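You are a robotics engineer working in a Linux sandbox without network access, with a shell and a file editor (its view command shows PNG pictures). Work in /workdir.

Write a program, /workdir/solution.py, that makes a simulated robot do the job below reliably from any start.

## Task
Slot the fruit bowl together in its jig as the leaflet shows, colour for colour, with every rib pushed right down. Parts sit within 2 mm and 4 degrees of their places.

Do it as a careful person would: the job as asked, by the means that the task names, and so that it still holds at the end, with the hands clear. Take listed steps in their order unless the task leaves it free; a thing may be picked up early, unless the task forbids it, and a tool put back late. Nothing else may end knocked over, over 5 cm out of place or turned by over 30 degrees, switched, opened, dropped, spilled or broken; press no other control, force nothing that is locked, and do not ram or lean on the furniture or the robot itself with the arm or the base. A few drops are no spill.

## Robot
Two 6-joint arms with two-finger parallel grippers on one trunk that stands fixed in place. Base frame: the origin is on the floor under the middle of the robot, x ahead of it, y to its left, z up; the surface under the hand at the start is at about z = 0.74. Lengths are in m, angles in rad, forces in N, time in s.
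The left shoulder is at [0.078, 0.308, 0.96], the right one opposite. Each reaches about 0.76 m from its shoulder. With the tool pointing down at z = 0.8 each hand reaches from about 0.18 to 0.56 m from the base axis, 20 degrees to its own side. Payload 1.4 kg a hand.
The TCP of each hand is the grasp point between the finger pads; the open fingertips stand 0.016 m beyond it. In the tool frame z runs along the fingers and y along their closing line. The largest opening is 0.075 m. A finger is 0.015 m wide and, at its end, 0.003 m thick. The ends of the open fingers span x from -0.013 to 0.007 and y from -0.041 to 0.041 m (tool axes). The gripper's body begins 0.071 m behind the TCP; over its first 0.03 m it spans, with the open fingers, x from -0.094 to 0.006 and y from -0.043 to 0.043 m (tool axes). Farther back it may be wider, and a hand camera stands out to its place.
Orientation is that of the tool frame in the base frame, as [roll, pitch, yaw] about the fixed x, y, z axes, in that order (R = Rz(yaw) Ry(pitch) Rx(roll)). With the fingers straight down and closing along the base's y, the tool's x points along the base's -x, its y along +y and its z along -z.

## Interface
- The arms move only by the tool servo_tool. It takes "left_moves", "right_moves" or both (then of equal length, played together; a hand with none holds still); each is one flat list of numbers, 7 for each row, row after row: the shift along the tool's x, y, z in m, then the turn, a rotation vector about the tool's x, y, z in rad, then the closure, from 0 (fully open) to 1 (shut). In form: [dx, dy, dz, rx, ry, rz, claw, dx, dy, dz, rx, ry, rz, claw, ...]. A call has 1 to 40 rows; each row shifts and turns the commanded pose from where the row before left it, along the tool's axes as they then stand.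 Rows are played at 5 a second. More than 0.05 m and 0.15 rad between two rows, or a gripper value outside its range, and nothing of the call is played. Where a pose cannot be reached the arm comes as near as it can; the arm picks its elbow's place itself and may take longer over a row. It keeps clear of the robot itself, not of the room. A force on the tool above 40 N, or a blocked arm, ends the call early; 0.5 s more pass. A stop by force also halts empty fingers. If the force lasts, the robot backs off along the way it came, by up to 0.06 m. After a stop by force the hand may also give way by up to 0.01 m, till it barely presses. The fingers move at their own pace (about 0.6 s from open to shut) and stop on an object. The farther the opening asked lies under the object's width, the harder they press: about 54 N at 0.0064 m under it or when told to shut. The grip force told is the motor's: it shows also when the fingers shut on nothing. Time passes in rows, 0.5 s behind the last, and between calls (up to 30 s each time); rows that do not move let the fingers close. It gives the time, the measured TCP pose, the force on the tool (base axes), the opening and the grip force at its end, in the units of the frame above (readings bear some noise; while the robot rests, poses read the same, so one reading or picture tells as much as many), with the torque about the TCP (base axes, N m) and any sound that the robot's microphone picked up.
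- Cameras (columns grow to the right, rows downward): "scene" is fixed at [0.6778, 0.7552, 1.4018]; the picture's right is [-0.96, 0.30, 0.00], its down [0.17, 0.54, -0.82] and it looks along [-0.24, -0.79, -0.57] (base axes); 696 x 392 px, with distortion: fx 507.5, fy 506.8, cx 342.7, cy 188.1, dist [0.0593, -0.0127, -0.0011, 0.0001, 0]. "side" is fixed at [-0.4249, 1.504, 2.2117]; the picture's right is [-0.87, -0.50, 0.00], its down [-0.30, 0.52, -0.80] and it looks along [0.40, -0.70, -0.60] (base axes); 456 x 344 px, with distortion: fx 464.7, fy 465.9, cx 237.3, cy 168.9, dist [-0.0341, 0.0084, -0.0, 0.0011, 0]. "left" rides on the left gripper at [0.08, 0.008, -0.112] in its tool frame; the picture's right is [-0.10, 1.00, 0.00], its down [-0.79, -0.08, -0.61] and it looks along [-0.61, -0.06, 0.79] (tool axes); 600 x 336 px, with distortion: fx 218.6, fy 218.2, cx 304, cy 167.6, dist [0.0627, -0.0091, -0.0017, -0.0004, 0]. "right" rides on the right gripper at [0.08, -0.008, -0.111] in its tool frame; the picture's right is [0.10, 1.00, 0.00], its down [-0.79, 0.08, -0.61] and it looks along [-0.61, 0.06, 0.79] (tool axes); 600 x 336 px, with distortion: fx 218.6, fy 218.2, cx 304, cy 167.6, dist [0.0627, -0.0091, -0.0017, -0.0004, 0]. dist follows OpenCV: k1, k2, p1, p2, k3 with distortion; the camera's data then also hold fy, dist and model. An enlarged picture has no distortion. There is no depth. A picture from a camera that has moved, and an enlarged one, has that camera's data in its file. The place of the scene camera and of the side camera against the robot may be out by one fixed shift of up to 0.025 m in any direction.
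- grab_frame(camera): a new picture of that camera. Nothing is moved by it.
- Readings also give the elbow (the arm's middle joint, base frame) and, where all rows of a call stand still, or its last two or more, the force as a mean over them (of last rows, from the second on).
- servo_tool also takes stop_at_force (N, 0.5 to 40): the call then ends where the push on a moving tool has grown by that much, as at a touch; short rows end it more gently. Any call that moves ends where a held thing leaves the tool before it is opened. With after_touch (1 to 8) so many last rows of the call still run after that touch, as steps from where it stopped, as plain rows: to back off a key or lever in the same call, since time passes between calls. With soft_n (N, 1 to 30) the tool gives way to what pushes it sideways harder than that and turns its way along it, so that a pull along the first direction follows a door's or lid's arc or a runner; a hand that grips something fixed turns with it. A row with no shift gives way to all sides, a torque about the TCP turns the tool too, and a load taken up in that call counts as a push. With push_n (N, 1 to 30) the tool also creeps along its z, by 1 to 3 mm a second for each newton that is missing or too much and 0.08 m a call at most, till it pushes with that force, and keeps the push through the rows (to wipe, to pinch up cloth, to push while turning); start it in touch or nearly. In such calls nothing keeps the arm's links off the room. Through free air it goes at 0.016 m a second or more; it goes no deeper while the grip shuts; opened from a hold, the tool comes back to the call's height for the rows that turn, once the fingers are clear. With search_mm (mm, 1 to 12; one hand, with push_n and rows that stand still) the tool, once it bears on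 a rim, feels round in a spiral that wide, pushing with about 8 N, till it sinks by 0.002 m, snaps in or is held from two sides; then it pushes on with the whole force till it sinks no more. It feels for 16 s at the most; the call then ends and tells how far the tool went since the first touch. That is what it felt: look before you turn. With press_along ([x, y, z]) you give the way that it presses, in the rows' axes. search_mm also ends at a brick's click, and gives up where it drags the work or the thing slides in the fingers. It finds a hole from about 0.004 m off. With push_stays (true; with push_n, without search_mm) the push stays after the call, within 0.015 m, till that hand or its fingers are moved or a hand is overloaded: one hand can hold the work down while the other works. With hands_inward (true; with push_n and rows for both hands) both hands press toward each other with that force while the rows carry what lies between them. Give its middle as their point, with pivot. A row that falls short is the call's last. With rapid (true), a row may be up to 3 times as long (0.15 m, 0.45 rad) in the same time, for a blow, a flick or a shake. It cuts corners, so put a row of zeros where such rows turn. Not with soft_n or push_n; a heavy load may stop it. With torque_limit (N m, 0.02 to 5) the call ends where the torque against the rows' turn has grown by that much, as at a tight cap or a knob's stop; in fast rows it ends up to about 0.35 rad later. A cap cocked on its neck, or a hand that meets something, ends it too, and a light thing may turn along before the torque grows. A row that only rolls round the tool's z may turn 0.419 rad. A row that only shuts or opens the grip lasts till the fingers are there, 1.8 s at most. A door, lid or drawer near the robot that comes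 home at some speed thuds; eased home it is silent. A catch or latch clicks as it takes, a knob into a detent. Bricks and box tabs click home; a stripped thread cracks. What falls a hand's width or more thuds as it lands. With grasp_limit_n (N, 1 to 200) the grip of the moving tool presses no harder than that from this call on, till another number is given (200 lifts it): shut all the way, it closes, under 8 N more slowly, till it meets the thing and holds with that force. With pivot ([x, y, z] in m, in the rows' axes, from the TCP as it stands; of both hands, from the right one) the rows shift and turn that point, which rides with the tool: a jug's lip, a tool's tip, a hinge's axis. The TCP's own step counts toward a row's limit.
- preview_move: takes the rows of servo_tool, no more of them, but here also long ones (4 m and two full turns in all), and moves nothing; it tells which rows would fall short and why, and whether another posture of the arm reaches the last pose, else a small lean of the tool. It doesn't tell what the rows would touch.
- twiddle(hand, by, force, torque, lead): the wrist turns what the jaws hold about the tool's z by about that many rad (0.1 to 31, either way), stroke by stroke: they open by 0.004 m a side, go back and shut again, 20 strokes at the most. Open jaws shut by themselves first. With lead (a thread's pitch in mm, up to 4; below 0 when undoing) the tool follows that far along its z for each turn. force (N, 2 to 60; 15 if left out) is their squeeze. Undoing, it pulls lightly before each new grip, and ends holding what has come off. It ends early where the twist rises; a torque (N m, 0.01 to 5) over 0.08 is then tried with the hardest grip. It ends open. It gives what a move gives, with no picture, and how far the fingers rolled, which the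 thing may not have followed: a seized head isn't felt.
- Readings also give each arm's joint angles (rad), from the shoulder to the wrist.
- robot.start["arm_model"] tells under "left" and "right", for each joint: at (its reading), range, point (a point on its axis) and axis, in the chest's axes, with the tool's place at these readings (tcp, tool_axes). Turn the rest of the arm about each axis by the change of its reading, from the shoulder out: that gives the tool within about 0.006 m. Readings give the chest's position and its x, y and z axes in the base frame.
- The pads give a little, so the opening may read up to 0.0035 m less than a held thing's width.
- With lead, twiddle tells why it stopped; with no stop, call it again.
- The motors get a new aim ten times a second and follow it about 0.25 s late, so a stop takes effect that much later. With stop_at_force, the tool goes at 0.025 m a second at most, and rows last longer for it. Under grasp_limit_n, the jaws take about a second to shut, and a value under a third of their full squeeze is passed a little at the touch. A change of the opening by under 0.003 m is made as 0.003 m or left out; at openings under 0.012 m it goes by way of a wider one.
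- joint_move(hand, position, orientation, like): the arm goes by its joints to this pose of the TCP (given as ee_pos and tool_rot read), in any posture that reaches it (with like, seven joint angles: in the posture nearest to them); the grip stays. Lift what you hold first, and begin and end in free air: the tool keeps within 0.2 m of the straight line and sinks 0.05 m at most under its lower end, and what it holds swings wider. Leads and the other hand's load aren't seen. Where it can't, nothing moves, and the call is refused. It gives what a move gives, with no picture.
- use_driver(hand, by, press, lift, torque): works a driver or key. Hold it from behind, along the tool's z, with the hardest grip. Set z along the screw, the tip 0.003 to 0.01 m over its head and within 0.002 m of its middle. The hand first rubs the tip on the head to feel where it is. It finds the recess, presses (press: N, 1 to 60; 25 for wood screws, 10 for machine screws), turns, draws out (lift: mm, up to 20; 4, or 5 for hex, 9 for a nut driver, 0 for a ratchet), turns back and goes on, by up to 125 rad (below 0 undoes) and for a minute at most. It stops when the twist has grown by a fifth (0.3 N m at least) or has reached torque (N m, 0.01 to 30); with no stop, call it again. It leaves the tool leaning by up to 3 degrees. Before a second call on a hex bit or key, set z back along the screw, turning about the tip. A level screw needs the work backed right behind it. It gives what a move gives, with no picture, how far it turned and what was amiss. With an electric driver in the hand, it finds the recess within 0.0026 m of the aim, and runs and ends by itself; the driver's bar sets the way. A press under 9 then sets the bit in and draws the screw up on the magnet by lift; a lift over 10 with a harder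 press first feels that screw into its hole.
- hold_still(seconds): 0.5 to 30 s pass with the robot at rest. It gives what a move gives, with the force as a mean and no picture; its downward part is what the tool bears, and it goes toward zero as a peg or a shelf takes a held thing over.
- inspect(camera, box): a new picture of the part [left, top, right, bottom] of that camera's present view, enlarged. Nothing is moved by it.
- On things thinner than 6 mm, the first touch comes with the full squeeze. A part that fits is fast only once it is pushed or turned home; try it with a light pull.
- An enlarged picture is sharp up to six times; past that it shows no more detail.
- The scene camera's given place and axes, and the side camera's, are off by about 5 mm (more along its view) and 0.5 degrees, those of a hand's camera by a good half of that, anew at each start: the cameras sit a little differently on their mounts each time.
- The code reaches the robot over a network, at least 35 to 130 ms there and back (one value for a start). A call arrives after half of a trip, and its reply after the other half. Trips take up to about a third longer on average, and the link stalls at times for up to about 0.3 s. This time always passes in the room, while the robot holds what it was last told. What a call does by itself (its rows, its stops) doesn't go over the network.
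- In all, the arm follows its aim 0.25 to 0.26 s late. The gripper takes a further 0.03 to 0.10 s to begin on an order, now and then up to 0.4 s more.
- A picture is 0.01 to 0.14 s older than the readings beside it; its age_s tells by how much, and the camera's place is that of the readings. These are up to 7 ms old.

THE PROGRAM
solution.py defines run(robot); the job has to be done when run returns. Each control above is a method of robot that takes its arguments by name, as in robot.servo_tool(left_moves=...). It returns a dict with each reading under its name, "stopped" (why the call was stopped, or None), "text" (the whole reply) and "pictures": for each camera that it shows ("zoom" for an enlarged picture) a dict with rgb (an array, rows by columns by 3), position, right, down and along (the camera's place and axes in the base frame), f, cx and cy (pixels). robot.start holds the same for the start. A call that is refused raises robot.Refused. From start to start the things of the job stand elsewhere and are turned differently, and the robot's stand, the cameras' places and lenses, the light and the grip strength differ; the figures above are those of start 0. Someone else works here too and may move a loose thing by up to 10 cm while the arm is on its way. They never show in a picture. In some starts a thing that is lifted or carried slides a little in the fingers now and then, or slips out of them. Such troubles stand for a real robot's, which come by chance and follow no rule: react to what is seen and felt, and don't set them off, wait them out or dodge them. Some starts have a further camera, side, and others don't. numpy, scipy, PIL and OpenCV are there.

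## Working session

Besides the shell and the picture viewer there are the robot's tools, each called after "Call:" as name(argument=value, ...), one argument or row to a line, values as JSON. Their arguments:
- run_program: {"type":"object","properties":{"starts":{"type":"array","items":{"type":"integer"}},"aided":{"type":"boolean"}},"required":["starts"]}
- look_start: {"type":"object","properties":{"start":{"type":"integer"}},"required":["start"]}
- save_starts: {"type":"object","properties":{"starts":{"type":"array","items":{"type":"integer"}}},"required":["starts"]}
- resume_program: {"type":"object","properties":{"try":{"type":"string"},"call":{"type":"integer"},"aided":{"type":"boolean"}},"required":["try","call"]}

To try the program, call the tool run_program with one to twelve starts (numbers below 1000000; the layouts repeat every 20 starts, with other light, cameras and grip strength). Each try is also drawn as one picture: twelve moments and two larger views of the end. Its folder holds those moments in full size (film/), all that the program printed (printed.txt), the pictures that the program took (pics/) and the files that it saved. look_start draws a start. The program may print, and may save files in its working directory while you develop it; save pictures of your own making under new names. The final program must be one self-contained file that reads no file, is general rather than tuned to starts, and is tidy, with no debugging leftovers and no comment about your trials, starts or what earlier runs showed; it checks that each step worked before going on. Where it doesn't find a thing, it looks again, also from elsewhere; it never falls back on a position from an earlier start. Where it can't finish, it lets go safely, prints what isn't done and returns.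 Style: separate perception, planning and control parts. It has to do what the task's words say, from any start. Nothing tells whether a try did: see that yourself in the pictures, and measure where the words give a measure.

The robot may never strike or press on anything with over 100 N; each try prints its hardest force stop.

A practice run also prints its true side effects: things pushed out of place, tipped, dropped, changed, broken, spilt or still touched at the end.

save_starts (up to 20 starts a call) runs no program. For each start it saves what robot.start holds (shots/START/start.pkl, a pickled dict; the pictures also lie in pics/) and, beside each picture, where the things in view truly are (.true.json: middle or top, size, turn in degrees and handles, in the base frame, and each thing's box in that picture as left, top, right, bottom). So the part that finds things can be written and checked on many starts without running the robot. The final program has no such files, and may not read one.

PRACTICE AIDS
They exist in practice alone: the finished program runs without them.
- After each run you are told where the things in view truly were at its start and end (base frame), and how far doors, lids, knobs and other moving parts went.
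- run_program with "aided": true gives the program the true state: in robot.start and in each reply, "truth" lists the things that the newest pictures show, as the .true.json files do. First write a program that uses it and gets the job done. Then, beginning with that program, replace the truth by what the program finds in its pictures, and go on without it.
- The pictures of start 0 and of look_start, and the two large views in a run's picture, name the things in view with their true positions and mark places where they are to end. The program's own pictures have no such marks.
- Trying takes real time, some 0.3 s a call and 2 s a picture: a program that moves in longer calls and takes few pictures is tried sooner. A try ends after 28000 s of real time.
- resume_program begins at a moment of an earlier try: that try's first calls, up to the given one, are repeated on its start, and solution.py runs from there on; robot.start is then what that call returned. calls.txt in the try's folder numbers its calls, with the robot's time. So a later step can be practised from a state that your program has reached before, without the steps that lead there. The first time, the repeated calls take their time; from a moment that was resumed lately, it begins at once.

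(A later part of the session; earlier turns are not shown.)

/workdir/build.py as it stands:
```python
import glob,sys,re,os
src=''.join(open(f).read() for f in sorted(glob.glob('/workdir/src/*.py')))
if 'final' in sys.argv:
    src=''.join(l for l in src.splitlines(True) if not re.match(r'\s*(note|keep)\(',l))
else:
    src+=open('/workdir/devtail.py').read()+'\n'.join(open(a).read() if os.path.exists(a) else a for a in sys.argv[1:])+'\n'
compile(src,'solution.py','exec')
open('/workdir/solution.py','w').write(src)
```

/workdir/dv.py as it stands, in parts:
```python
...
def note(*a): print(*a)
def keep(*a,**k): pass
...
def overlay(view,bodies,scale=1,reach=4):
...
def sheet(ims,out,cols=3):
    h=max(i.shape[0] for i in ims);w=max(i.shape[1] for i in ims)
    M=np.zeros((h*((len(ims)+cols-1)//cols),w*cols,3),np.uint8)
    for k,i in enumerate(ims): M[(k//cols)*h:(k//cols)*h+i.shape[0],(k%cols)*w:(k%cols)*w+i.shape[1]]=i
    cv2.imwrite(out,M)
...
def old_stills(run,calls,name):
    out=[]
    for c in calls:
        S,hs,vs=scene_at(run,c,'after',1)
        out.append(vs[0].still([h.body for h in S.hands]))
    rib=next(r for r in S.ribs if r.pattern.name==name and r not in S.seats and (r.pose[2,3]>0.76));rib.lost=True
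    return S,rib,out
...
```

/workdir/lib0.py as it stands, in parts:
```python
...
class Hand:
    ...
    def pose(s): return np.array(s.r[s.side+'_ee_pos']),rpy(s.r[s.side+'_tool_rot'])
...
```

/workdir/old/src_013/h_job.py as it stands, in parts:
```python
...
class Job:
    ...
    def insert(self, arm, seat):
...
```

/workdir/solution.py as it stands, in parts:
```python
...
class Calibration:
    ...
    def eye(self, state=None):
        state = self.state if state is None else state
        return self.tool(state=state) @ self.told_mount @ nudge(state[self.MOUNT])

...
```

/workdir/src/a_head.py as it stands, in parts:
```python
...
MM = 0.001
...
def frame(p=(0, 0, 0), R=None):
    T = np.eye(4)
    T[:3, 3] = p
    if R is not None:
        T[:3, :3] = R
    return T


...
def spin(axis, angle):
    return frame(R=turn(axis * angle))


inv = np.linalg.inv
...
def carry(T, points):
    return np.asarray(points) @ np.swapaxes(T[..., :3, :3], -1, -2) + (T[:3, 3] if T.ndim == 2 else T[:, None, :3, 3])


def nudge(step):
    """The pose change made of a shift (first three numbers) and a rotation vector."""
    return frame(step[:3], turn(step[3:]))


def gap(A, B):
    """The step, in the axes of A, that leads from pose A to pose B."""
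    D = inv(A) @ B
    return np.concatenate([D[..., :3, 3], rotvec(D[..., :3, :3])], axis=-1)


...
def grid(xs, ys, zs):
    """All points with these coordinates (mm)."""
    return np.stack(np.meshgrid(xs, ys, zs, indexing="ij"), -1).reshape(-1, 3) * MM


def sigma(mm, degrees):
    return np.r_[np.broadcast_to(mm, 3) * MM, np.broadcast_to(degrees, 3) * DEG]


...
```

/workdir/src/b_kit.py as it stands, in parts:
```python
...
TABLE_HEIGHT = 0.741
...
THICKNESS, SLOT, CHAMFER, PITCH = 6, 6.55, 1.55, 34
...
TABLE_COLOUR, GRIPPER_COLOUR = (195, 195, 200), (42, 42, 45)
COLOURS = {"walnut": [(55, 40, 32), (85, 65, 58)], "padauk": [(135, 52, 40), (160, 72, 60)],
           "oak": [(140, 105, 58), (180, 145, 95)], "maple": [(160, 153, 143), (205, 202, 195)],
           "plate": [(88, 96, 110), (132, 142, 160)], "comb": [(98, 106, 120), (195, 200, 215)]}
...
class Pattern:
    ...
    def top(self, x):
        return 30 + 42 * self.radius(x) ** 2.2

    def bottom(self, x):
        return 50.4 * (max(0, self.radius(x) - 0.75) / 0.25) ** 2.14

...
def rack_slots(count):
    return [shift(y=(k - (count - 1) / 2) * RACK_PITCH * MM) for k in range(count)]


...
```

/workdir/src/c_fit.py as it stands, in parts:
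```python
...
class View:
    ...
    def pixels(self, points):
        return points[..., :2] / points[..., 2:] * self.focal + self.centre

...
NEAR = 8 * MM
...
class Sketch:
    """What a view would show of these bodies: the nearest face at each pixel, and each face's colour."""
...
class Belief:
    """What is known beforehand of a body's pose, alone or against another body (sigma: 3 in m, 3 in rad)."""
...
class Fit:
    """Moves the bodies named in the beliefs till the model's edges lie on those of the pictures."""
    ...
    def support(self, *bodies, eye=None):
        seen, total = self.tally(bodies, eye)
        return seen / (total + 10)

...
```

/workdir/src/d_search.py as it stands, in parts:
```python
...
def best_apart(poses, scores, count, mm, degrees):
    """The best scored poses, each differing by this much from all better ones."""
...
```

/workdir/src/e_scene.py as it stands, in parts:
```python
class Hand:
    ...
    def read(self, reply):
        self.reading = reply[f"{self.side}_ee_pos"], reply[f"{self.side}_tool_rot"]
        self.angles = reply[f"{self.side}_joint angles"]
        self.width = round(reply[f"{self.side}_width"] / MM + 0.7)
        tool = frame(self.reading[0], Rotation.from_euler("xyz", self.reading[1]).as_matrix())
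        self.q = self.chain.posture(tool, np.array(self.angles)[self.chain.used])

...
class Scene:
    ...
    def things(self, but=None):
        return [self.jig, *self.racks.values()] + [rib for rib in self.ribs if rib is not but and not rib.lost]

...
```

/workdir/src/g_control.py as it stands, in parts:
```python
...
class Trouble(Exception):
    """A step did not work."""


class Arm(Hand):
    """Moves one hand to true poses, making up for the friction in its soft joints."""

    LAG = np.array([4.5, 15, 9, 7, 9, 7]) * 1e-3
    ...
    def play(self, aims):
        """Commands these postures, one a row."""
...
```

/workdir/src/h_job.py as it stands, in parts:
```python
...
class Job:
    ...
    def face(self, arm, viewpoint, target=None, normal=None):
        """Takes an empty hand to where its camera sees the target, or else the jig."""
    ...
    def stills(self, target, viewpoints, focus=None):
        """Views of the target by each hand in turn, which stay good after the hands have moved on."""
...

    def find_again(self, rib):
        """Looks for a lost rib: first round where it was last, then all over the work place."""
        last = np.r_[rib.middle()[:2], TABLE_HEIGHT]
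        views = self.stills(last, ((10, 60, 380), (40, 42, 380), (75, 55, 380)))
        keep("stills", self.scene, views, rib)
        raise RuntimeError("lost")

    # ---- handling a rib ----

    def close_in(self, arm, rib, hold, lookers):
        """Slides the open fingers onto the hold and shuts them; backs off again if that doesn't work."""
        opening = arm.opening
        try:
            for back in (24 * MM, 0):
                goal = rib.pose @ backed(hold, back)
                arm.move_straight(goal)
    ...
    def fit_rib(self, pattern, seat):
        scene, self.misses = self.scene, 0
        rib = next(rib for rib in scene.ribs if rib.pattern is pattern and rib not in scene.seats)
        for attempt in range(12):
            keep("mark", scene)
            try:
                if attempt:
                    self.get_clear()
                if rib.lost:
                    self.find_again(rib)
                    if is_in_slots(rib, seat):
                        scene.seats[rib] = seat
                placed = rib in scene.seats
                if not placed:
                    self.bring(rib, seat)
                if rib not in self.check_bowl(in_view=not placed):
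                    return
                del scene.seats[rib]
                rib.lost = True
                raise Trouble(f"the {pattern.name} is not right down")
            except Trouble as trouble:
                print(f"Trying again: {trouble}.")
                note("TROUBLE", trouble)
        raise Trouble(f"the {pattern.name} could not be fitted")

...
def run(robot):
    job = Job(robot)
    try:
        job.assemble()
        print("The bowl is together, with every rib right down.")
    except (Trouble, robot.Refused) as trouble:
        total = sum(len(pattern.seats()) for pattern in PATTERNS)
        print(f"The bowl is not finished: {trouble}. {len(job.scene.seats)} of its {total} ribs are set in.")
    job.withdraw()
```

View /workdir/m1.png

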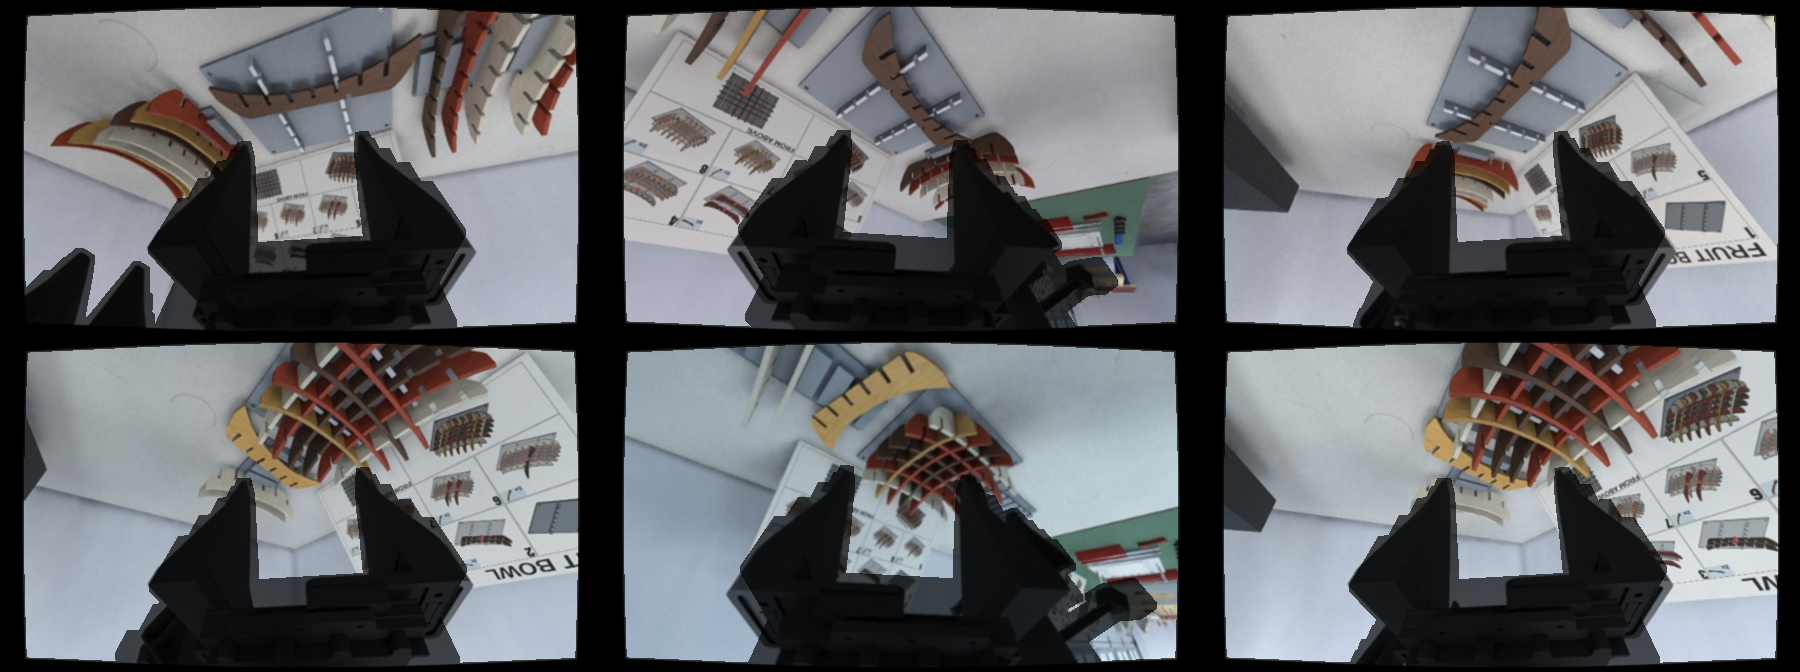

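```bash
cd /workdir && python3 - <<'EOF'
p='src/d_search.py';s=open(p).read()
s=s.rstrip('\n')+'''


def clues(view, sketch, wood):
    """For each pixel, whether it speaks for (1) or against (-1) an unknown rib of this wood, or tells nothing (0)."""
    spots = carry(inv(view.eye.pose), grid(range(250, 620, 10), range(-500, 500, 10), TABLE_HEIGHT / MM))
    u, v = view.pixels(spots[spots[:, 2] > NEAR]).clip(0, view.size - 1).astype(int).T
    bare = (sketch.face[v, u] == 0) & view.valid[v, u]
    light = np.median(view.rgb[v[bare], u[bare]], axis=0) / TABLE_COLOUR if bare.sum() > 50 else 1
    faces = [(name, colour) for name, pair in COLOURS.items() for colour in pair] + [("table", TABLE_COLOUR)]
    ratio = np.log(np.maximum(view.rgb / light, 4)[:, :, None] / [colour for _, colour in faces])
    brightness = ratio.mean(-1, keepdims=True)
    unlike = (((ratio - brightness) / 0.04) ** 2).sum(-1) + (brightness[..., 0] / 0.3) ** 2
    alike = np.array([name == wood for name, _ in faces])[unlike.argmin(-1)]
    expected = np.zeros(len(sketch.colours), np.uint8)
    for body, solid, first in sketch.drawn:
        expected[first:first + len(solid.faces)] = isinstance(body, Rib) and body.pattern.wood == wood
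    return (2.0 * alike - 1) * view.valid * (cv2.dilate(expected[sketch.face], np.ones((3, 3))) == 0)


class Evidence:
    """What several views say for or against a lost rib of one wood, in each cell of the space over the table."""

    CELL = 4
    LOW, HIGH = np.array([180, -640, round(TABLE_HEIGHT / MM) - CELL]), np.array([800, 640, round(TABLE_HEIGHT / MM) + 150])

    def __init__(self, views, things, wood):
        axes = [np.arange(low, high, self.CELL) for low, high in zip(self.LOW, self.HIGH)]
        self.cells = grid(*axes).astype(np.float32)
        votes = np.zeros(len(self.cells))
        for view in views:
            sketch, seen = Sketch(view, things), carry(inv(view.eye.pose), self.cells)
            seen[:, 2] = np.maximum(seen[:, 2], NEAR)
            u, v = (view.pixels(seen) + 0.5).clip(0, view.size - 1).astype(int).T
            shown = (seen[:, 2] < sketch.depth[v, u] + 2 * MM) & (u % (view.size[0] - 1) > 0) & (v % (view.size[1] - 1) > 0)
            votes += shown * clues(view, sketch, wood)[v, u]
        self.votes = np.pad(votes.reshape([len(axis) for axis in axes])[1:-1, 1:-1, 1:-1] / len(views), 1, constant_values=-1)

    def score(self, poses, points):
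        index = np.round((carry(poses, points) / MM - self.LOW) / self.CELL).astype(int)
        return self.votes[tuple(np.moveaxis(index.clip(0, np.array(self.votes.shape) - 1), -1, 0))].mean(-1)


def find_rib(views, things, rib, hints):
    """Moves a lost rib to where these views show it, however it lies; gives its support. Hints are likely poses."""
    pattern, random = rib.pattern, np.random.default_rng(0)
    evidence = Evidence(views, things, pattern.wood)
    places = np.r_[pattern.crossings[0] - PITCH, pattern.crossings][:, None] + (PITCH / 3, 2 * PITCH / 3)
    points = np.array([(x, 0, pattern.bottom(x) + part * (pattern.top(x) - pattern.bottom(x)))
                       for x in places.ravel() if abs(x) < pattern.half_length - 3 for part in (0.1, 0.5, 0.9)]) * MM
    middle = frame(points.mean(0))
    weights = np.maximum(evidence.votes.ravel(), 1e-4) ** 4
    poses = np.tile(np.eye(4), (60000, 1, 1))
    poses[:, :3, 3] = evidence.cells[random.choice(len(weights), len(poses), p=weights / weights.sum())]
    angles = random.uniform(-np.pi, np.pi, (len(poses), 3)) * (1, 0.25, 1) * random.uniform(0, 1, (len(poses), 1)) ** (0, 1, 0)
    poses[:, :3, :3] = Rotation.from_euler("xyz", angles).as_matrix()
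    poses = np.r_[poses @ inv(frame(points[random.integers(len(points))])) , hints]
    parents = np.array(best_apart(poses, evidence.score(poses, points), 60, (25, 12, 12), (40, 12, 12)))
    parents = np.r_[parents, parents @ middle @ spin(X, np.pi) @ inv(middle), hints]
    for size in np.geomspace(1, 0.1, 14):
        changes = random.normal(0, size, (300, 6)) * sigma((25, 10, 10), (30, 6, 6)) * (random.random((300, 6)) < 0.6)
        children = parents[:, None] @ middle @ np.array([np.eye(4)] + [nudge(step) for step in changes]) @ inv(middle)
        scores = np.array([evidence.score(family, points) for family in children])
        parents = children[np.arange(len(parents)), scores.argmax(1)]
    found = []
    for guess in best_apart(parents, scores.max(1), 8, (8, 4, 4), (15, 3, 3)):
        rib.pose = guess
        fit = Fit(views, things + [rib], [Belief(rib, sigma(6, (12, 3, 3)), at=middle)], (6, 4, 3, 3))
        found.append((fit.support(rib), evidence.score(rib.pose[None], points)[0], rib.pose))
    note("find rib", np.array([entry[0] for entry in found]) * 100, np.array([entry[1] for entry in found]) * 100)
    support, _, rib.pose = max(found, key=lambda entry: entry[0] + entry[1])
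    return support


'''
open(p,'w').write(s)
EOF
cat > /tmp/st.py <<'EOF'
import sys;sys.path.insert(0,'/workdir')
from dv import *
ims=[]
for run,calls,name in (('015_start102',(42,44,46,48),'long walnut rib'),('015_start114',(488,490,492,494),'short oak rib'),('015_start115',(87,89,91,93),'long walnut rib')):
    S,rib,vs=old_stills(run,calls,name);t=time.time()
    print(find_rib(vs,S.things(),rib,rib.pose[None]),rib.pose[:3,3],Rotation.from_matrix(rib.pose[:3,:3]).as_euler('xyz',degrees=True),time.time()-t)
    for v in (vs[0],vs[2]): ims.append(overlay(v,S.things()+[rib])[:200])
    ims.append(np.dstack([((clues(vs[2],Sketch(vs[2],S.things()),rib.pattern.wood)+1)*127).astype(np.uint8)]*3)[:200])
sheet(ims,'/workdir/m1.png',3)
EOF
python3 /tmp/st.py
```

```text
find rib [71.801 71.833 71.929 71.677 71.751 25.853 17.485 25.005] [93.229 93.229 93.229 93.229 93.229 75.521 79.167 80.208]
0.719292411765059 [ 0.523 -0.039  0.772] [-90.099   0.106  78.782] 7.914573431015015
find rib [74.667 74.725 74.75  74.272 73.891 74.576 74.7   18.147] [92.857 92.857 92.857 92.857 92.857 92.857 92.857 66.071]
0.7475023540761647 [ 0.471 -0.276  0.765] [-89.743   0.102 -22.082] 10.097055673599243
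find rib [72.761 72.913 72.975 72.783 72.795 72.349 31.854 33.663] [69.271 69.271 69.271 69.271 69.271 69.271 40.625 44.271]
0.7297473566795335 [0.542 0.149 0.749] [  0.456  -0.293 174.181] 8.643505573272705
```

View /workdir/m1.png

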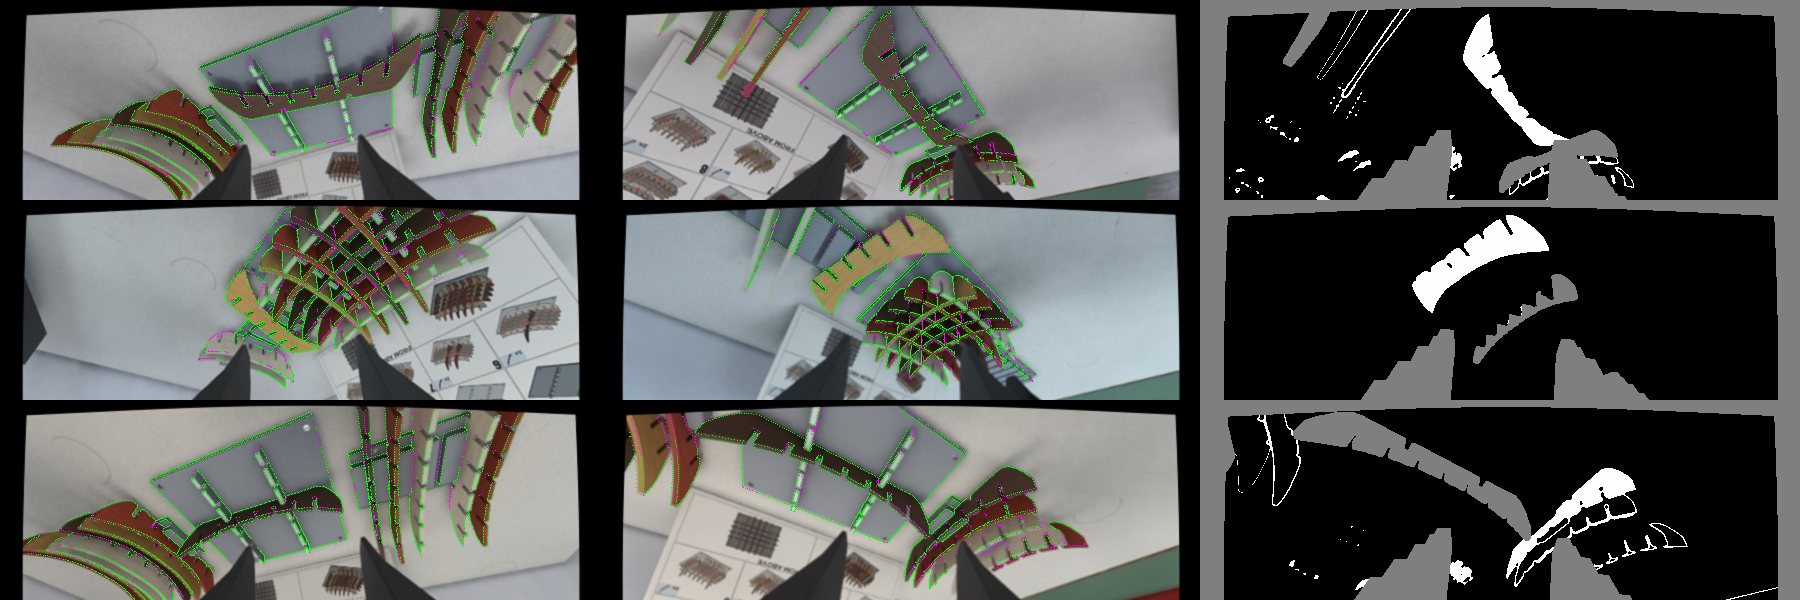

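```bash
cd /workdir && python3 - <<'EOF'
p='src/h_job.py';s=open(p).read()
old=s[s.index("    def find_again(self, rib):"):s.index("    # ---- handling a rib ----")]
new='''    def find_again(self, rib, seat):
        """Looks for a lost rib: first round where it was last, then all over the work place."""
        scene, views = self.scene, []
        slots = [rack.pose @ slot for rack in scene.racks.values() for slot in rack_slots(len(rack.solids) - 2)]
        hints = np.array([rib.pose, seat] + slots)
        for spot in [rib.middle(), *carry(scene.jig.pose, grid((-50, -200), (0, -300, 300), 0))]:
            views += self.stills(np.r_[spot[:2], TABLE_HEIGHT], ((5, 62, 360), (35, 45, 380), (70, 58, 360)))
            keep("stills", scene, views, rib)
            if views and find_rib(views, scene.things(), rib, hints) > 0.4:
                views += self.stills(rib.middle(), ((25, 58, 320),), rib.points())
                support = Fit(views, scene.things() + [rib], [Belief(rib, sigma(3, 3))], (4, 3, 3)).support(rib)
                note("FOUND", rib.pattern.name, "%.2f" % support, gap(scene.jig.pose, rib.pose)[:3] / MM, Rotation.from_matrix(rib.pose[:3, :3]).as_euler("xyz", degrees=True))
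                if support > 0.4:
                    rib.lost = False
                    return
        raise Hopeless(f"the {rib.pattern.name} is not to be found")

'''
s=s.replace(old,new).replace("self.find_again(rib)","self.find_again(rib, seat)")
s=s.replace('''raise Trouble(f"the {pattern.name} could not be fitted")''','''raise Hopeless(f"the {pattern.name} could not be fitted")''')
s=s.replace("except (Trouble, robot.Refused) as trouble:","except (Trouble, Hopeless, robot.Refused) as trouble:")
open(p,'w').write(s)
p='src/g_control.py';s=open(p).read()
s=s.replace('''    """A step did not work."""
''','''    """A step did not work."""


class Hopeless(Exception):
    """A step did not work, and to try again would not help."""
''')
open(p,'w').write(s)
p='src/d_search.py';s=open(p).read()
s=s.replace("    poses = np.r_[poses @ inv(frame(points[random.integers(len(points))])) , hints]\n","    poses[:, :3, 3] -= (poses[:, :3, :3] @ random.choice(points, len(poses))[..., None])[..., 0]\n")
open(p,'w').write(s)
EOF
cat > exp/drop.py <<'EOF'
# development: lets go of ribs on purpose while they are carried
_DROP=dict(p=0.6,seen=set(),rng=None,due=None)
_follow=Arm.follow
def _drop_follow(self,postures,speed=25,free=True):
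    D=_DROP
    if D['rng'] is None: D['rng']=np.random.default_rng(int(abs(self.robot.start['left_ee_pos'][0])*1e6+abs(self.robot.start['right_ft_force'][0])*1e3))
    rng=D['rng']
    if self.rib and id(self.rib) not in D['seen']:
        D['seen'].add(id(self.rib));D['due']=(id(self.rib),rng.integers(1,3)) if rng.random()<D['p'] else None
    if self.rib and D['due'] and D['due'][0]==id(self.rib) and speed==25:
        left=D['due'][1]-1;D['due']=(D['due'][0],left)
        if left==0 or rng.random()<0.6:
            D['due']=None
            _follow(self,postures[:max(1,int(len(postures)*rng.uniform(0.05,1.0)))],speed,free)
            note('INJECT DROP',self.rib.pattern.name,self.rib.pose[:3,3]/MM)
            for claw in (0.8,0.8,1.0): self.robot.servo_tool(**{f'{self.side}_moves':[0,0,0,0,0,0,claw]*2})
            self.play([self.aim]*2)
            note('rib stayed')
    return _follow(self,postures,speed,free)
Arm.follow=_drop_follow
EOF
python3 build.py exp/drop.py && ls runs | tail -3
```

```text
016_start117
017_start117
018_start117
```

Call:
run_program(
  starts=[120,126],
)

```text
start 120: the program ran to its end; ended at 1417 s after 828 calls; force stops 0; side effects: none; picture: runs/019_start120/film.png
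truly, at the start (base frame, m): long maple rib middle [0.558, 0.203, 0.785], turned -6.0 degrees; long padauk rib middle [0.568, 0.298, 0.785], turned -6.0 degrees; long walnut rib middle [0.551, 0.139, 0.785], turned -6.0 degrees; long walnut rib middle [0.561, 0.235, 0.785], turned -6.0 degrees; long padauk rib middle [0.555, 0.171, 0.785], turned -6.0 degrees; long maple rib middle [0.565, 0.267, 0.785], turned -6.0 degrees; short maple rib middle [0.499, -0.356, 0.785], turned -6.0 degrees; short oak rib middle [0.509, -0.26, 0.784], turned -6.0 degrees; short padauk rib middle [0.493, -0.42, 0.784], turned -6.0 degrees; short walnut rib middle [0.506, -0.292, 0.784], turned -6.0 degrees; short padauk rib middle [0.513, -0.229, 0.784], turned -6.0 degrees; short oak rib middle [0.496, -0.388, 0.784], turned -6.0 degrees; short maple rib middle [0.503, -0.324, 0.785], turned -6.0 degrees
truly, at the end (base frame, m): long maple rib middle [0.588, -0.085, 0.794], turned -90.0 degrees; long padauk rib middle [0.481, -0.04, 0.785], turned -96.0 degrees; long walnut rib middle [0.549, -0.047, 0.785], turned -96.0 degrees; long walnut rib middle [0.515, -0.043, 0.785], turned -96.0 degrees; long padauk rib middle [0.581, -0.05, 0.785], turned -96.0 degrees; long maple rib middle [0.392, -0.047, 0.764], turned -96.0 degrees; short maple rib middle [0.499, -0.356, 0.785], turned -6.0 degrees; short oak rib middle [0.51, -0.256, 0.784], turned -6.0 degrees; short padauk rib middle [0.401, -0.094, 0.849], turned -20.0 degrees; short walnut rib middle [0.401, -0.036, 0.85], turned 21.0 degrees; short padauk rib middle [0.476, -0.035, 0.82], turned -10.0 degrees; short oak rib middle [0.333, -0.112, 0.765], turned 110.0 degrees; short maple rib middle [0.503, -0.324, 0.785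], turned -6.0 degrees
Trying again: the long padauk rib slipped out of the right hand.
Trying again: the long maple rib slipped out of the left hand.
Trying again: the short walnut rib slipped out of the right hand.
Trying again: the short oak rib slipped out of the right hand.
Trying again: the pictures don't show what was expected.
Trying again: the pictures don't show what was expected.
Trying again: the pictures don't show what was expected.
Trying again: the pictures don't show what was expected.
Trying again: the pictures don't show what was expected.
Trying again: the pictures don't show what was expected.
Trying again: the pictures don't show what was expected.
Trying again: the pictures don't show what was expected.
Trying again: the pictures don't show what was expected.
Trying again: the pictures don't show what was expected.
Trying again: the pictures don't show what was expected.
The bowl is not finished: the short oak rib could not be fitted. 9 of its 13 ribs are set in.

start 126: the program ran to its end; ended at 763 s after 341 calls; force stops 0; side effects: none; picture: runs/019_start126/film.png
truly, at the start (base frame, m): long maple rib middle [0.558, 0.103, 0.785], turned -6.0 degrees; long padauk rib middle [0.568, 0.198, 0.785], turned -6.0 degrees; long walnut rib middle [0.551, 0.039, 0.785], turned -6.0 degrees; long walnut rib middle [0.561, 0.135, 0.785], turned -6.0 degrees; long padauk rib middle [0.555, 0.071, 0.785], turned -6.0 degrees; long maple rib middle [0.565, 0.167, 0.785], turned -6.0 degrees; short maple rib middle [0.499, -0.456, 0.785], turned -6.0 degrees; short oak rib middle [0.509, -0.36, 0.784], turned -6.0 degrees; short padauk rib middle [0.493, -0.52, 0.784], turned -6.0 degrees; short walnut rib middle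 [0.506, -0.392, 0.784], turned -6.0 degrees; short padauk rib middle [0.513, -0.329, 0.784], turned -6.0 degrees; short oak rib middle [0.496, -0.488, 0.784], turned -6.0 degrees; short maple rib middle [0.503, -0.424, 0.785], turned -6.0 degrees; bow tie middle [0.384, 0.761, 0.748], turned -84.0 degrees
truly, at the end (base frame, m): long maple rib middle [0.558, 0.103, 0.785], turned -7.0 degrees; long padauk rib middle [0.568, 0.198, 0.785], turned -6.0 degrees; long walnut rib middle [0.515, -0.143, 0.785], turned 84.0 degrees; long walnut rib middle [0.557, 0.15, 0.781], turned -7.0 degrees; long padauk rib middle [0.555, 0.071, 0.785], turned -6.0 degrees; long maple rib middle [0.565, 0.172, 0.785], turned -6.0 degrees; short maple rib middle [0.499, -0.456, 0.785], turned -6.0 degrees; short oak rib middle [0.509, -0.36, 0.784], turned -6.0 degrees; short padauk rib middle [0.493, -0.52, 0.784], turned -6.0 degrees; short walnut rib middle [0.506, -0.392, 0.784], turned -6.0 degrees; short padauk rib middle [0.513, -0.329, 0.784], turned -6.0 degrees; short oak rib middle [0.496, -0.488, 0.784], turned -6.0 degrees; short maple rib middle [0.503, -0.424, 0.785], turned -6.0 degrees
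Trying again: the long walnut rib slipped out of the left hand.
Trying again: the long walnut rib can't be taken hold of.
Trying again: the long walnut rib can't be taken hold of.
Trying again: the long walnut rib can't be taken hold of.
Trying again: the long walnut rib can't be taken hold of.
Trying again: the long walnut rib can't be taken hold of.
Trying again: the long walnut rib can't be taken hold of.
Trying again: the long walnut rib can't be taken hold of.
Trying again: the long walnut rib can't be taken hold of.
Trying again: the long walnut rib can't be taken hold of.
Trying again: the long walnut rib can't be taken hold of.
Trying again: the long walnut rib can't be taken hold of.
The bowl is not finished: the long walnut rib could not be fitted. 1 of its 13 ribs are set in.
```

```bash
cd /workdir && grep -v -E "^ *[0-9]+ +(eye|grip|settle|align|way|hunt|orient|rack|jig)" runs/019_start120/log.txt | cut -c1-170 | head -120; echo; grep -E "INJECT|FOUND|find rib|pick costs" runs/019_start126/log.txt | cut -c1-170 | head -9
```

```text
   5 TEXT ["left joints allow a turn about the tool's z of: [1.571, -2.443]"]
   8 TEXT ["left joints allow a turn about the tool's z of: [1.047, -2.967]"]
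  11 TEXT ["left joints allow a turn about the tool's z of: [1.92, -2.269]"]
  14 TEXT ["right joints allow a turn about the tool's z of: [2.443, -1.745]"]
  17 TEXT ["right joints allow a turn about the tool's z of: [3.316, -0.873]"]
  20 TEXT ["right joints allow a turn about the tool's z of: [2.618, -1.571]"]
  23 TEXT ["left joints allow a turn about the tool's z of: [2.443, -1.745]"]
  26 TEXT ["right joints allow a turn about the tool's z of: [2.094, -2.094]"]
  29 TEXT ["left joints allow a turn about the tool's z of: [2.269, -1.92]"]
  31 TEXT ["right joints allow a turn about the tool's z of: [2.269, -1.92]"]
  33 pick costs [6.8]
  33 PICK long walnut rib left [-110.5    0.0   41.1] faces True
  35 TEXT ["right joints allow a turn about the tool's z of: [3.142, -1.222]"]
  36 TEXT ["left joints allow a turn about the tool's z of: [2.269, -1.92]"]
  38 TEXT ["left joints allow a turn about the tool's z of: [2.094, -2.094]"]
  39 presence 0.66 [ 80.8 112.6] [ 0.0  0.1  0.0 -0.0  0.0 -0.0]
  40 TEXT ["left joints allow a turn about the tool's z of: [2.094, -2.094]"]
  42 TEXT ["left joints allow a turn about the tool's z of: [2.094, -2.094]"]
  43 TEXT ["left joints allow a turn about the tool's z of: [2.094, -2.094]"]
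  45 TEXT ["left joints allow a turn about the tool's z of: [2.094, -2.094]"]
  45 grasp left [ 0.3 -0.5  1.0  0.6 -0.3  0.2] width 6
  46 TEXT ["left joints allow a turn about the tool's z of: [2.094, -2.094]"]
  46 next step 6.1 left [-110.1   -0.0   40.1]
  46 handover 4.5 4.1
  46 SET IN lean 0.0 [  34.2  101.5   99.6   97.7   98.7 -131.7]
  48 TEXT ["left joints allow a turn about the tool's z of: [0.698, -0.873]"]
  50 TEXT ["right joints allow a turn about the tool's z of: [2.793, -1.396]"]
  53 TEXT ["left joints allow a turn about the tool's z of: [0.698, -1.222]"]
  56 TEXT ["left joints allow a turn about the tool's z of: [0.698, -1.047]"]
  57 TEXT ["left joints allow a turn about the tool's z of: [0.698, -1.047]"]
  58 TEXT ["left joints allow a turn about the tool's z of: [0.698, -1.047]"]
  61 TEXT ["left joints allow a turn about the tool's z of: [0.698, -1.047]"]
  62 TEXT ["left joints allow a turn about the tool's z of: [0.698, -1.047]"]
  63 TEXT ["left joints allow a turn about the tool's z of: [0.698, -1.047]"]
  66 TEXT ["left joints allow a turn about the tool's z of: [0.698, -1.047]"]
  69 TEXT ["left joints allow a turn about the tool's z of: [0.698, -1.047]"]
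  70 TEXT ["left joints allow a turn about the tool's z of: [0.698, -1.047]"]
  71 TEXT ["left joints allow a turn about the tool's z of: [0.698, -1.047]"]
  74 TEXT ["left joints allow a turn about the tool's z of: [0.698, -1.222]"]
  75 TEXT ["left joints allow a turn about the tool's z of: [0.698, -1.047]"]
  76 TEXT ["left joints allow a turn about the tool's z of: [0.698, -1.222]"]
  79 TEXT ["left joints allow a turn about the tool's z of: [0.698, -3.491]"]
  81 down 0 low 0 [ 0.3  0.2  0.2  0.0 -0.0  0.2]
  82 TEXT ["left joints allow a turn about the tool's z of: [0.698, -3.491]"]
  83 TEXT ["left joints allow a turn about the tool's z of: [0.698, -3.491]"]
  84 TEXT ["left joints allow a turn about the tool's z of: [0.698, -0.873]"]
  86 CHECK long walnut rib [ 0.2 -0.1  0.2  0.0  0.0  0.3] sup [77.0] z [0.23]
  86 pick costs [ 8.7 18.7 27.9]
  86 PICK long walnut rib left [-76.5   0.0  27.2] faces True
  88 TEXT ["right joints allow a turn about the tool's z of: [3.142, -1.222]"]
  89 TEXT ["left joints allow a turn about the tool's z of: [0.698, -0.873]"]
  91 TEXT ["left joints allow a turn about the tool's z of: [2.269, -1.745]"]
  92 presence 0.80 [129.7 152.1] [-0.2 -0.2  0.0 -0.7 -0.0 -0.0]
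  93 TEXT ["left joints allow a turn about the tool's z of: [2.269, -1.745]"]
  94 TEXT ["left joints allow a turn about the tool's z of: [2.269, -1.92]"]
  96 TEXT ["left joints allow a turn about the tool's z of: [2.269, -1.92]"]
  98 TEXT ["left joints allow a turn about the tool's z of: [2.269, -1.92]"]
  98 grasp left [-0.2 -0.5 -0.6  0.2  0.0  0.3] width 6
  99 TEXT ["left joints allow a turn about the tool's z of: [2.269, -1.92]"]
  99 next step 10.3 left [-76.7   0.0  27.9]
  99 handover 6.6 6.4
  99 HAND OVER right [59.5 -0.0 22.5] [-80.0   0.0 105.0  -0.0  -0.0 -90.0]
 101 TEXT ["left joints allow a turn about the tool's z of: [0.873, -3.142]"]
 103 TEXT ["right joints allow a turn about the tool's z of: [2.269, -1.92]"]
 106 TEXT ["right joints allow a turn about the tool's z of: [2.269, -1.92]"]
 108 TEXT ["right joints allow a turn about the tool's z of: [3.316, -0.698]"]
 111 TEXT ["right joints allow a turn about the tool's z of: [3.316, -0.698]"]
 114 TEXT ["right joints allow a turn about the tool's z of: [3.316, -0.698]"]
 117 TEXT ["right joints allow a turn about the tool's z of: [3.316, -0.698]"]
 117 grasp right [ 0.8 -0.4  0.8 -0.3  0.1  0.2] width 6
 118 TEXT ["left joints allow a turn about the tool's z of: [0.873, -3.142]"]
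 119 TEXT ["left joints allow a turn about the tool's z of: [0.873, -3.142]"]
 121 TEXT ["left joints allow a turn about the tool's z of: [1.222, -3.142]"]
 121 next step 2.6 right [59.9 -0.0 21.5]
 121 SET IN lean 0.0 [  33.6   98.5  108.6   83.9  119.9 -115.3]
 123 TEXT ["right joints allow a turn about the tool's z of: [3.316, -0.873]"]
 125 TEXT ["left joints allow a turn about the tool's z of: [1.745, -2.443]"]
 126 TEXT ["left joints allow a turn about the tool's z of: [1.745, -2.443]"]
 129 TEXT ["right joints allow a turn about the tool's z of: [3.316, -0.873]"]
 132 TEXT ["right joints allow a turn about the tool's z of: [3.316, -0.873]"]
 133 TEXT ["right joints allow a turn about the tool's z of: [3.316, -0.873]"]
 134 TEXT ["right joints allow a turn about the tool's z of: [3.316, -0.873]"]
 137 TEXT ["right joints allow a turn about the tool's z of: [3.316, -0.873]"]
 138 TEXT ["right joints allow a turn about the tool's z of: [3.316, -0.873]"]
 141 TEXT ["right joints allow a turn about the tool's z of: [3.316, -0.873]"]
 144 TEXT ["right joints allow a turn about the tool's z of: [3.316, -0.873]"]
 146 down 0 low 0 [ 0.1 -0.2  0.2 -0.4 -0.0  0.0]
 147 TEXT ["right joints allow a turn about the tool's z of: [3.316, -0.873]"]
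 148 TEXT ["right joints allow a turn about the tool's z of: [3.316, -0.873]"]
 149 TEXT ["right joints allow a turn about the tool's z of: [3.316, -0.873]"]
 151 CHECK long walnut rib [ 0.2 -0.1  0.2  0.1 -0.1 -0.1] sup [80.0 65.0] z [0.08, 0.15]
 151 pick costs [3.6]
 151 PICK long padauk rib left [-8.5  0.0 22.0] faces True
 153 TEXT ["right joints allow a turn about the tool's z of: [3.142, -1.222]"]
 154 TEXT ["left joints allow a turn about the tool's z of: [1.745, -2.443]"]
 156 TEXT ["left joints allow a turn about the tool's z of: [1.92, -2.269]"]
 157 presence 0.84 [143.3 160.1] [-0.3 -0.1  0.0  0.0 -0.1 -0.0]
 158 TEXT ["left joints allow a turn about the tool's z of: [1.92, -2.269]"]
 160 TEXT ["left joints allow a turn about the tool's z of: [1.92, -2.269]"]
 162 TEXT ["left joints allow a turn about the tool's z of: [1.92, -2.269]"]
 162 grasp left [-1.5  0.5 -0.2  0.1 -0.1  0.2] width 6
 163 TEXT ["left joints allow a turn about the tool's z of: [1.92, -2.269]"]
 163 next step 0.8 left [-7.2 -0.0 22.8]
 163 SET IN lean 0.0 [  61.0  109.6   87.6   95.2  120.2 -104.8]
 165 TEXT ["left joints allow a turn about the tool's z of: [0.873, -0.524]"]
 167 TEXT ["right joints allow a turn about the tool's z of: [2.618, -1.571]"]
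 168 TEXT ["right joints allow a turn about the tool's z of: [2.618, -1.571]"]
 171 TEXT ["left joints allow a turn about the tool's z of: [0.873, -3.142]"]
 174 TEXT ["left joints allow a turn about the tool's z of: [0.873, -0.873]"]
 175 TEXT ["left joints allow a turn about the tool's z of: [0.873, -3.142]"]
 176 TEXT ["left joints allow a turn about the tool's z of: [0.873, -0.873]"]
 179 TEXT ["left joints allow a turn about the tool's z of: [0.873, -1.047]"]
 182 TEXT ["left joints allow a turn about the tool's z of: [0.873, -3.142]"]
 184  slid [ 0.1  0.0 -0.1  0.0 -0.0  0.0]
 184 down 0 low 0 [ 0.4  0.2  5.1  0.2  0.0 -0.3]
 185 TEXT ["left joints allow a turn about the tool's z of: [0.873, -3.142]"]
 186 TEXT ["left joints allow a turn about the tool's z of: [0.873, -3.142]"]
 187 TEXT ["left joints allow a turn about the tool's z of: [0.873, -0.524]"]
 189 CHECK long padauk rib [ 0.2 -0.0  0.3  0.1  0.0  0.0] sup [76.0 85.0 71.0] z [0.3, 0.2, 0.34]
 189 pick costs [ 7.4 15.5 29.2]

  33 pick costs [3.7 7.7]
  86 pick costs [ 7.0 11.8 26.0]
 101 INJECT DROP long walnut rib [568.6 111.8 846.4]
 124 find rib [62.5 62.8 63.3 63.0 63.2 62.5 62.6 62.9] [74.5 75.0 75.0 75.0 75.0 74.5 74.5 75.0]
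 131 FOUND long walnut rib 0.63 [ -4.7 260.9  24.3] [ 76.1  15.5 173.5]
 131 pick costs []
 145 find rib [64.2 64.6 64.3 64.4 64.6 64.3 64.2 64.3] [69.3 69.3 69.3 69.3 69.3 69.3 69.3 69.3]
 152 FOUND long walnut rib 0.65 [ -4.6 260.8  24.2] [-76.1 -15.5  -6.5]
 152 pick costs []
```

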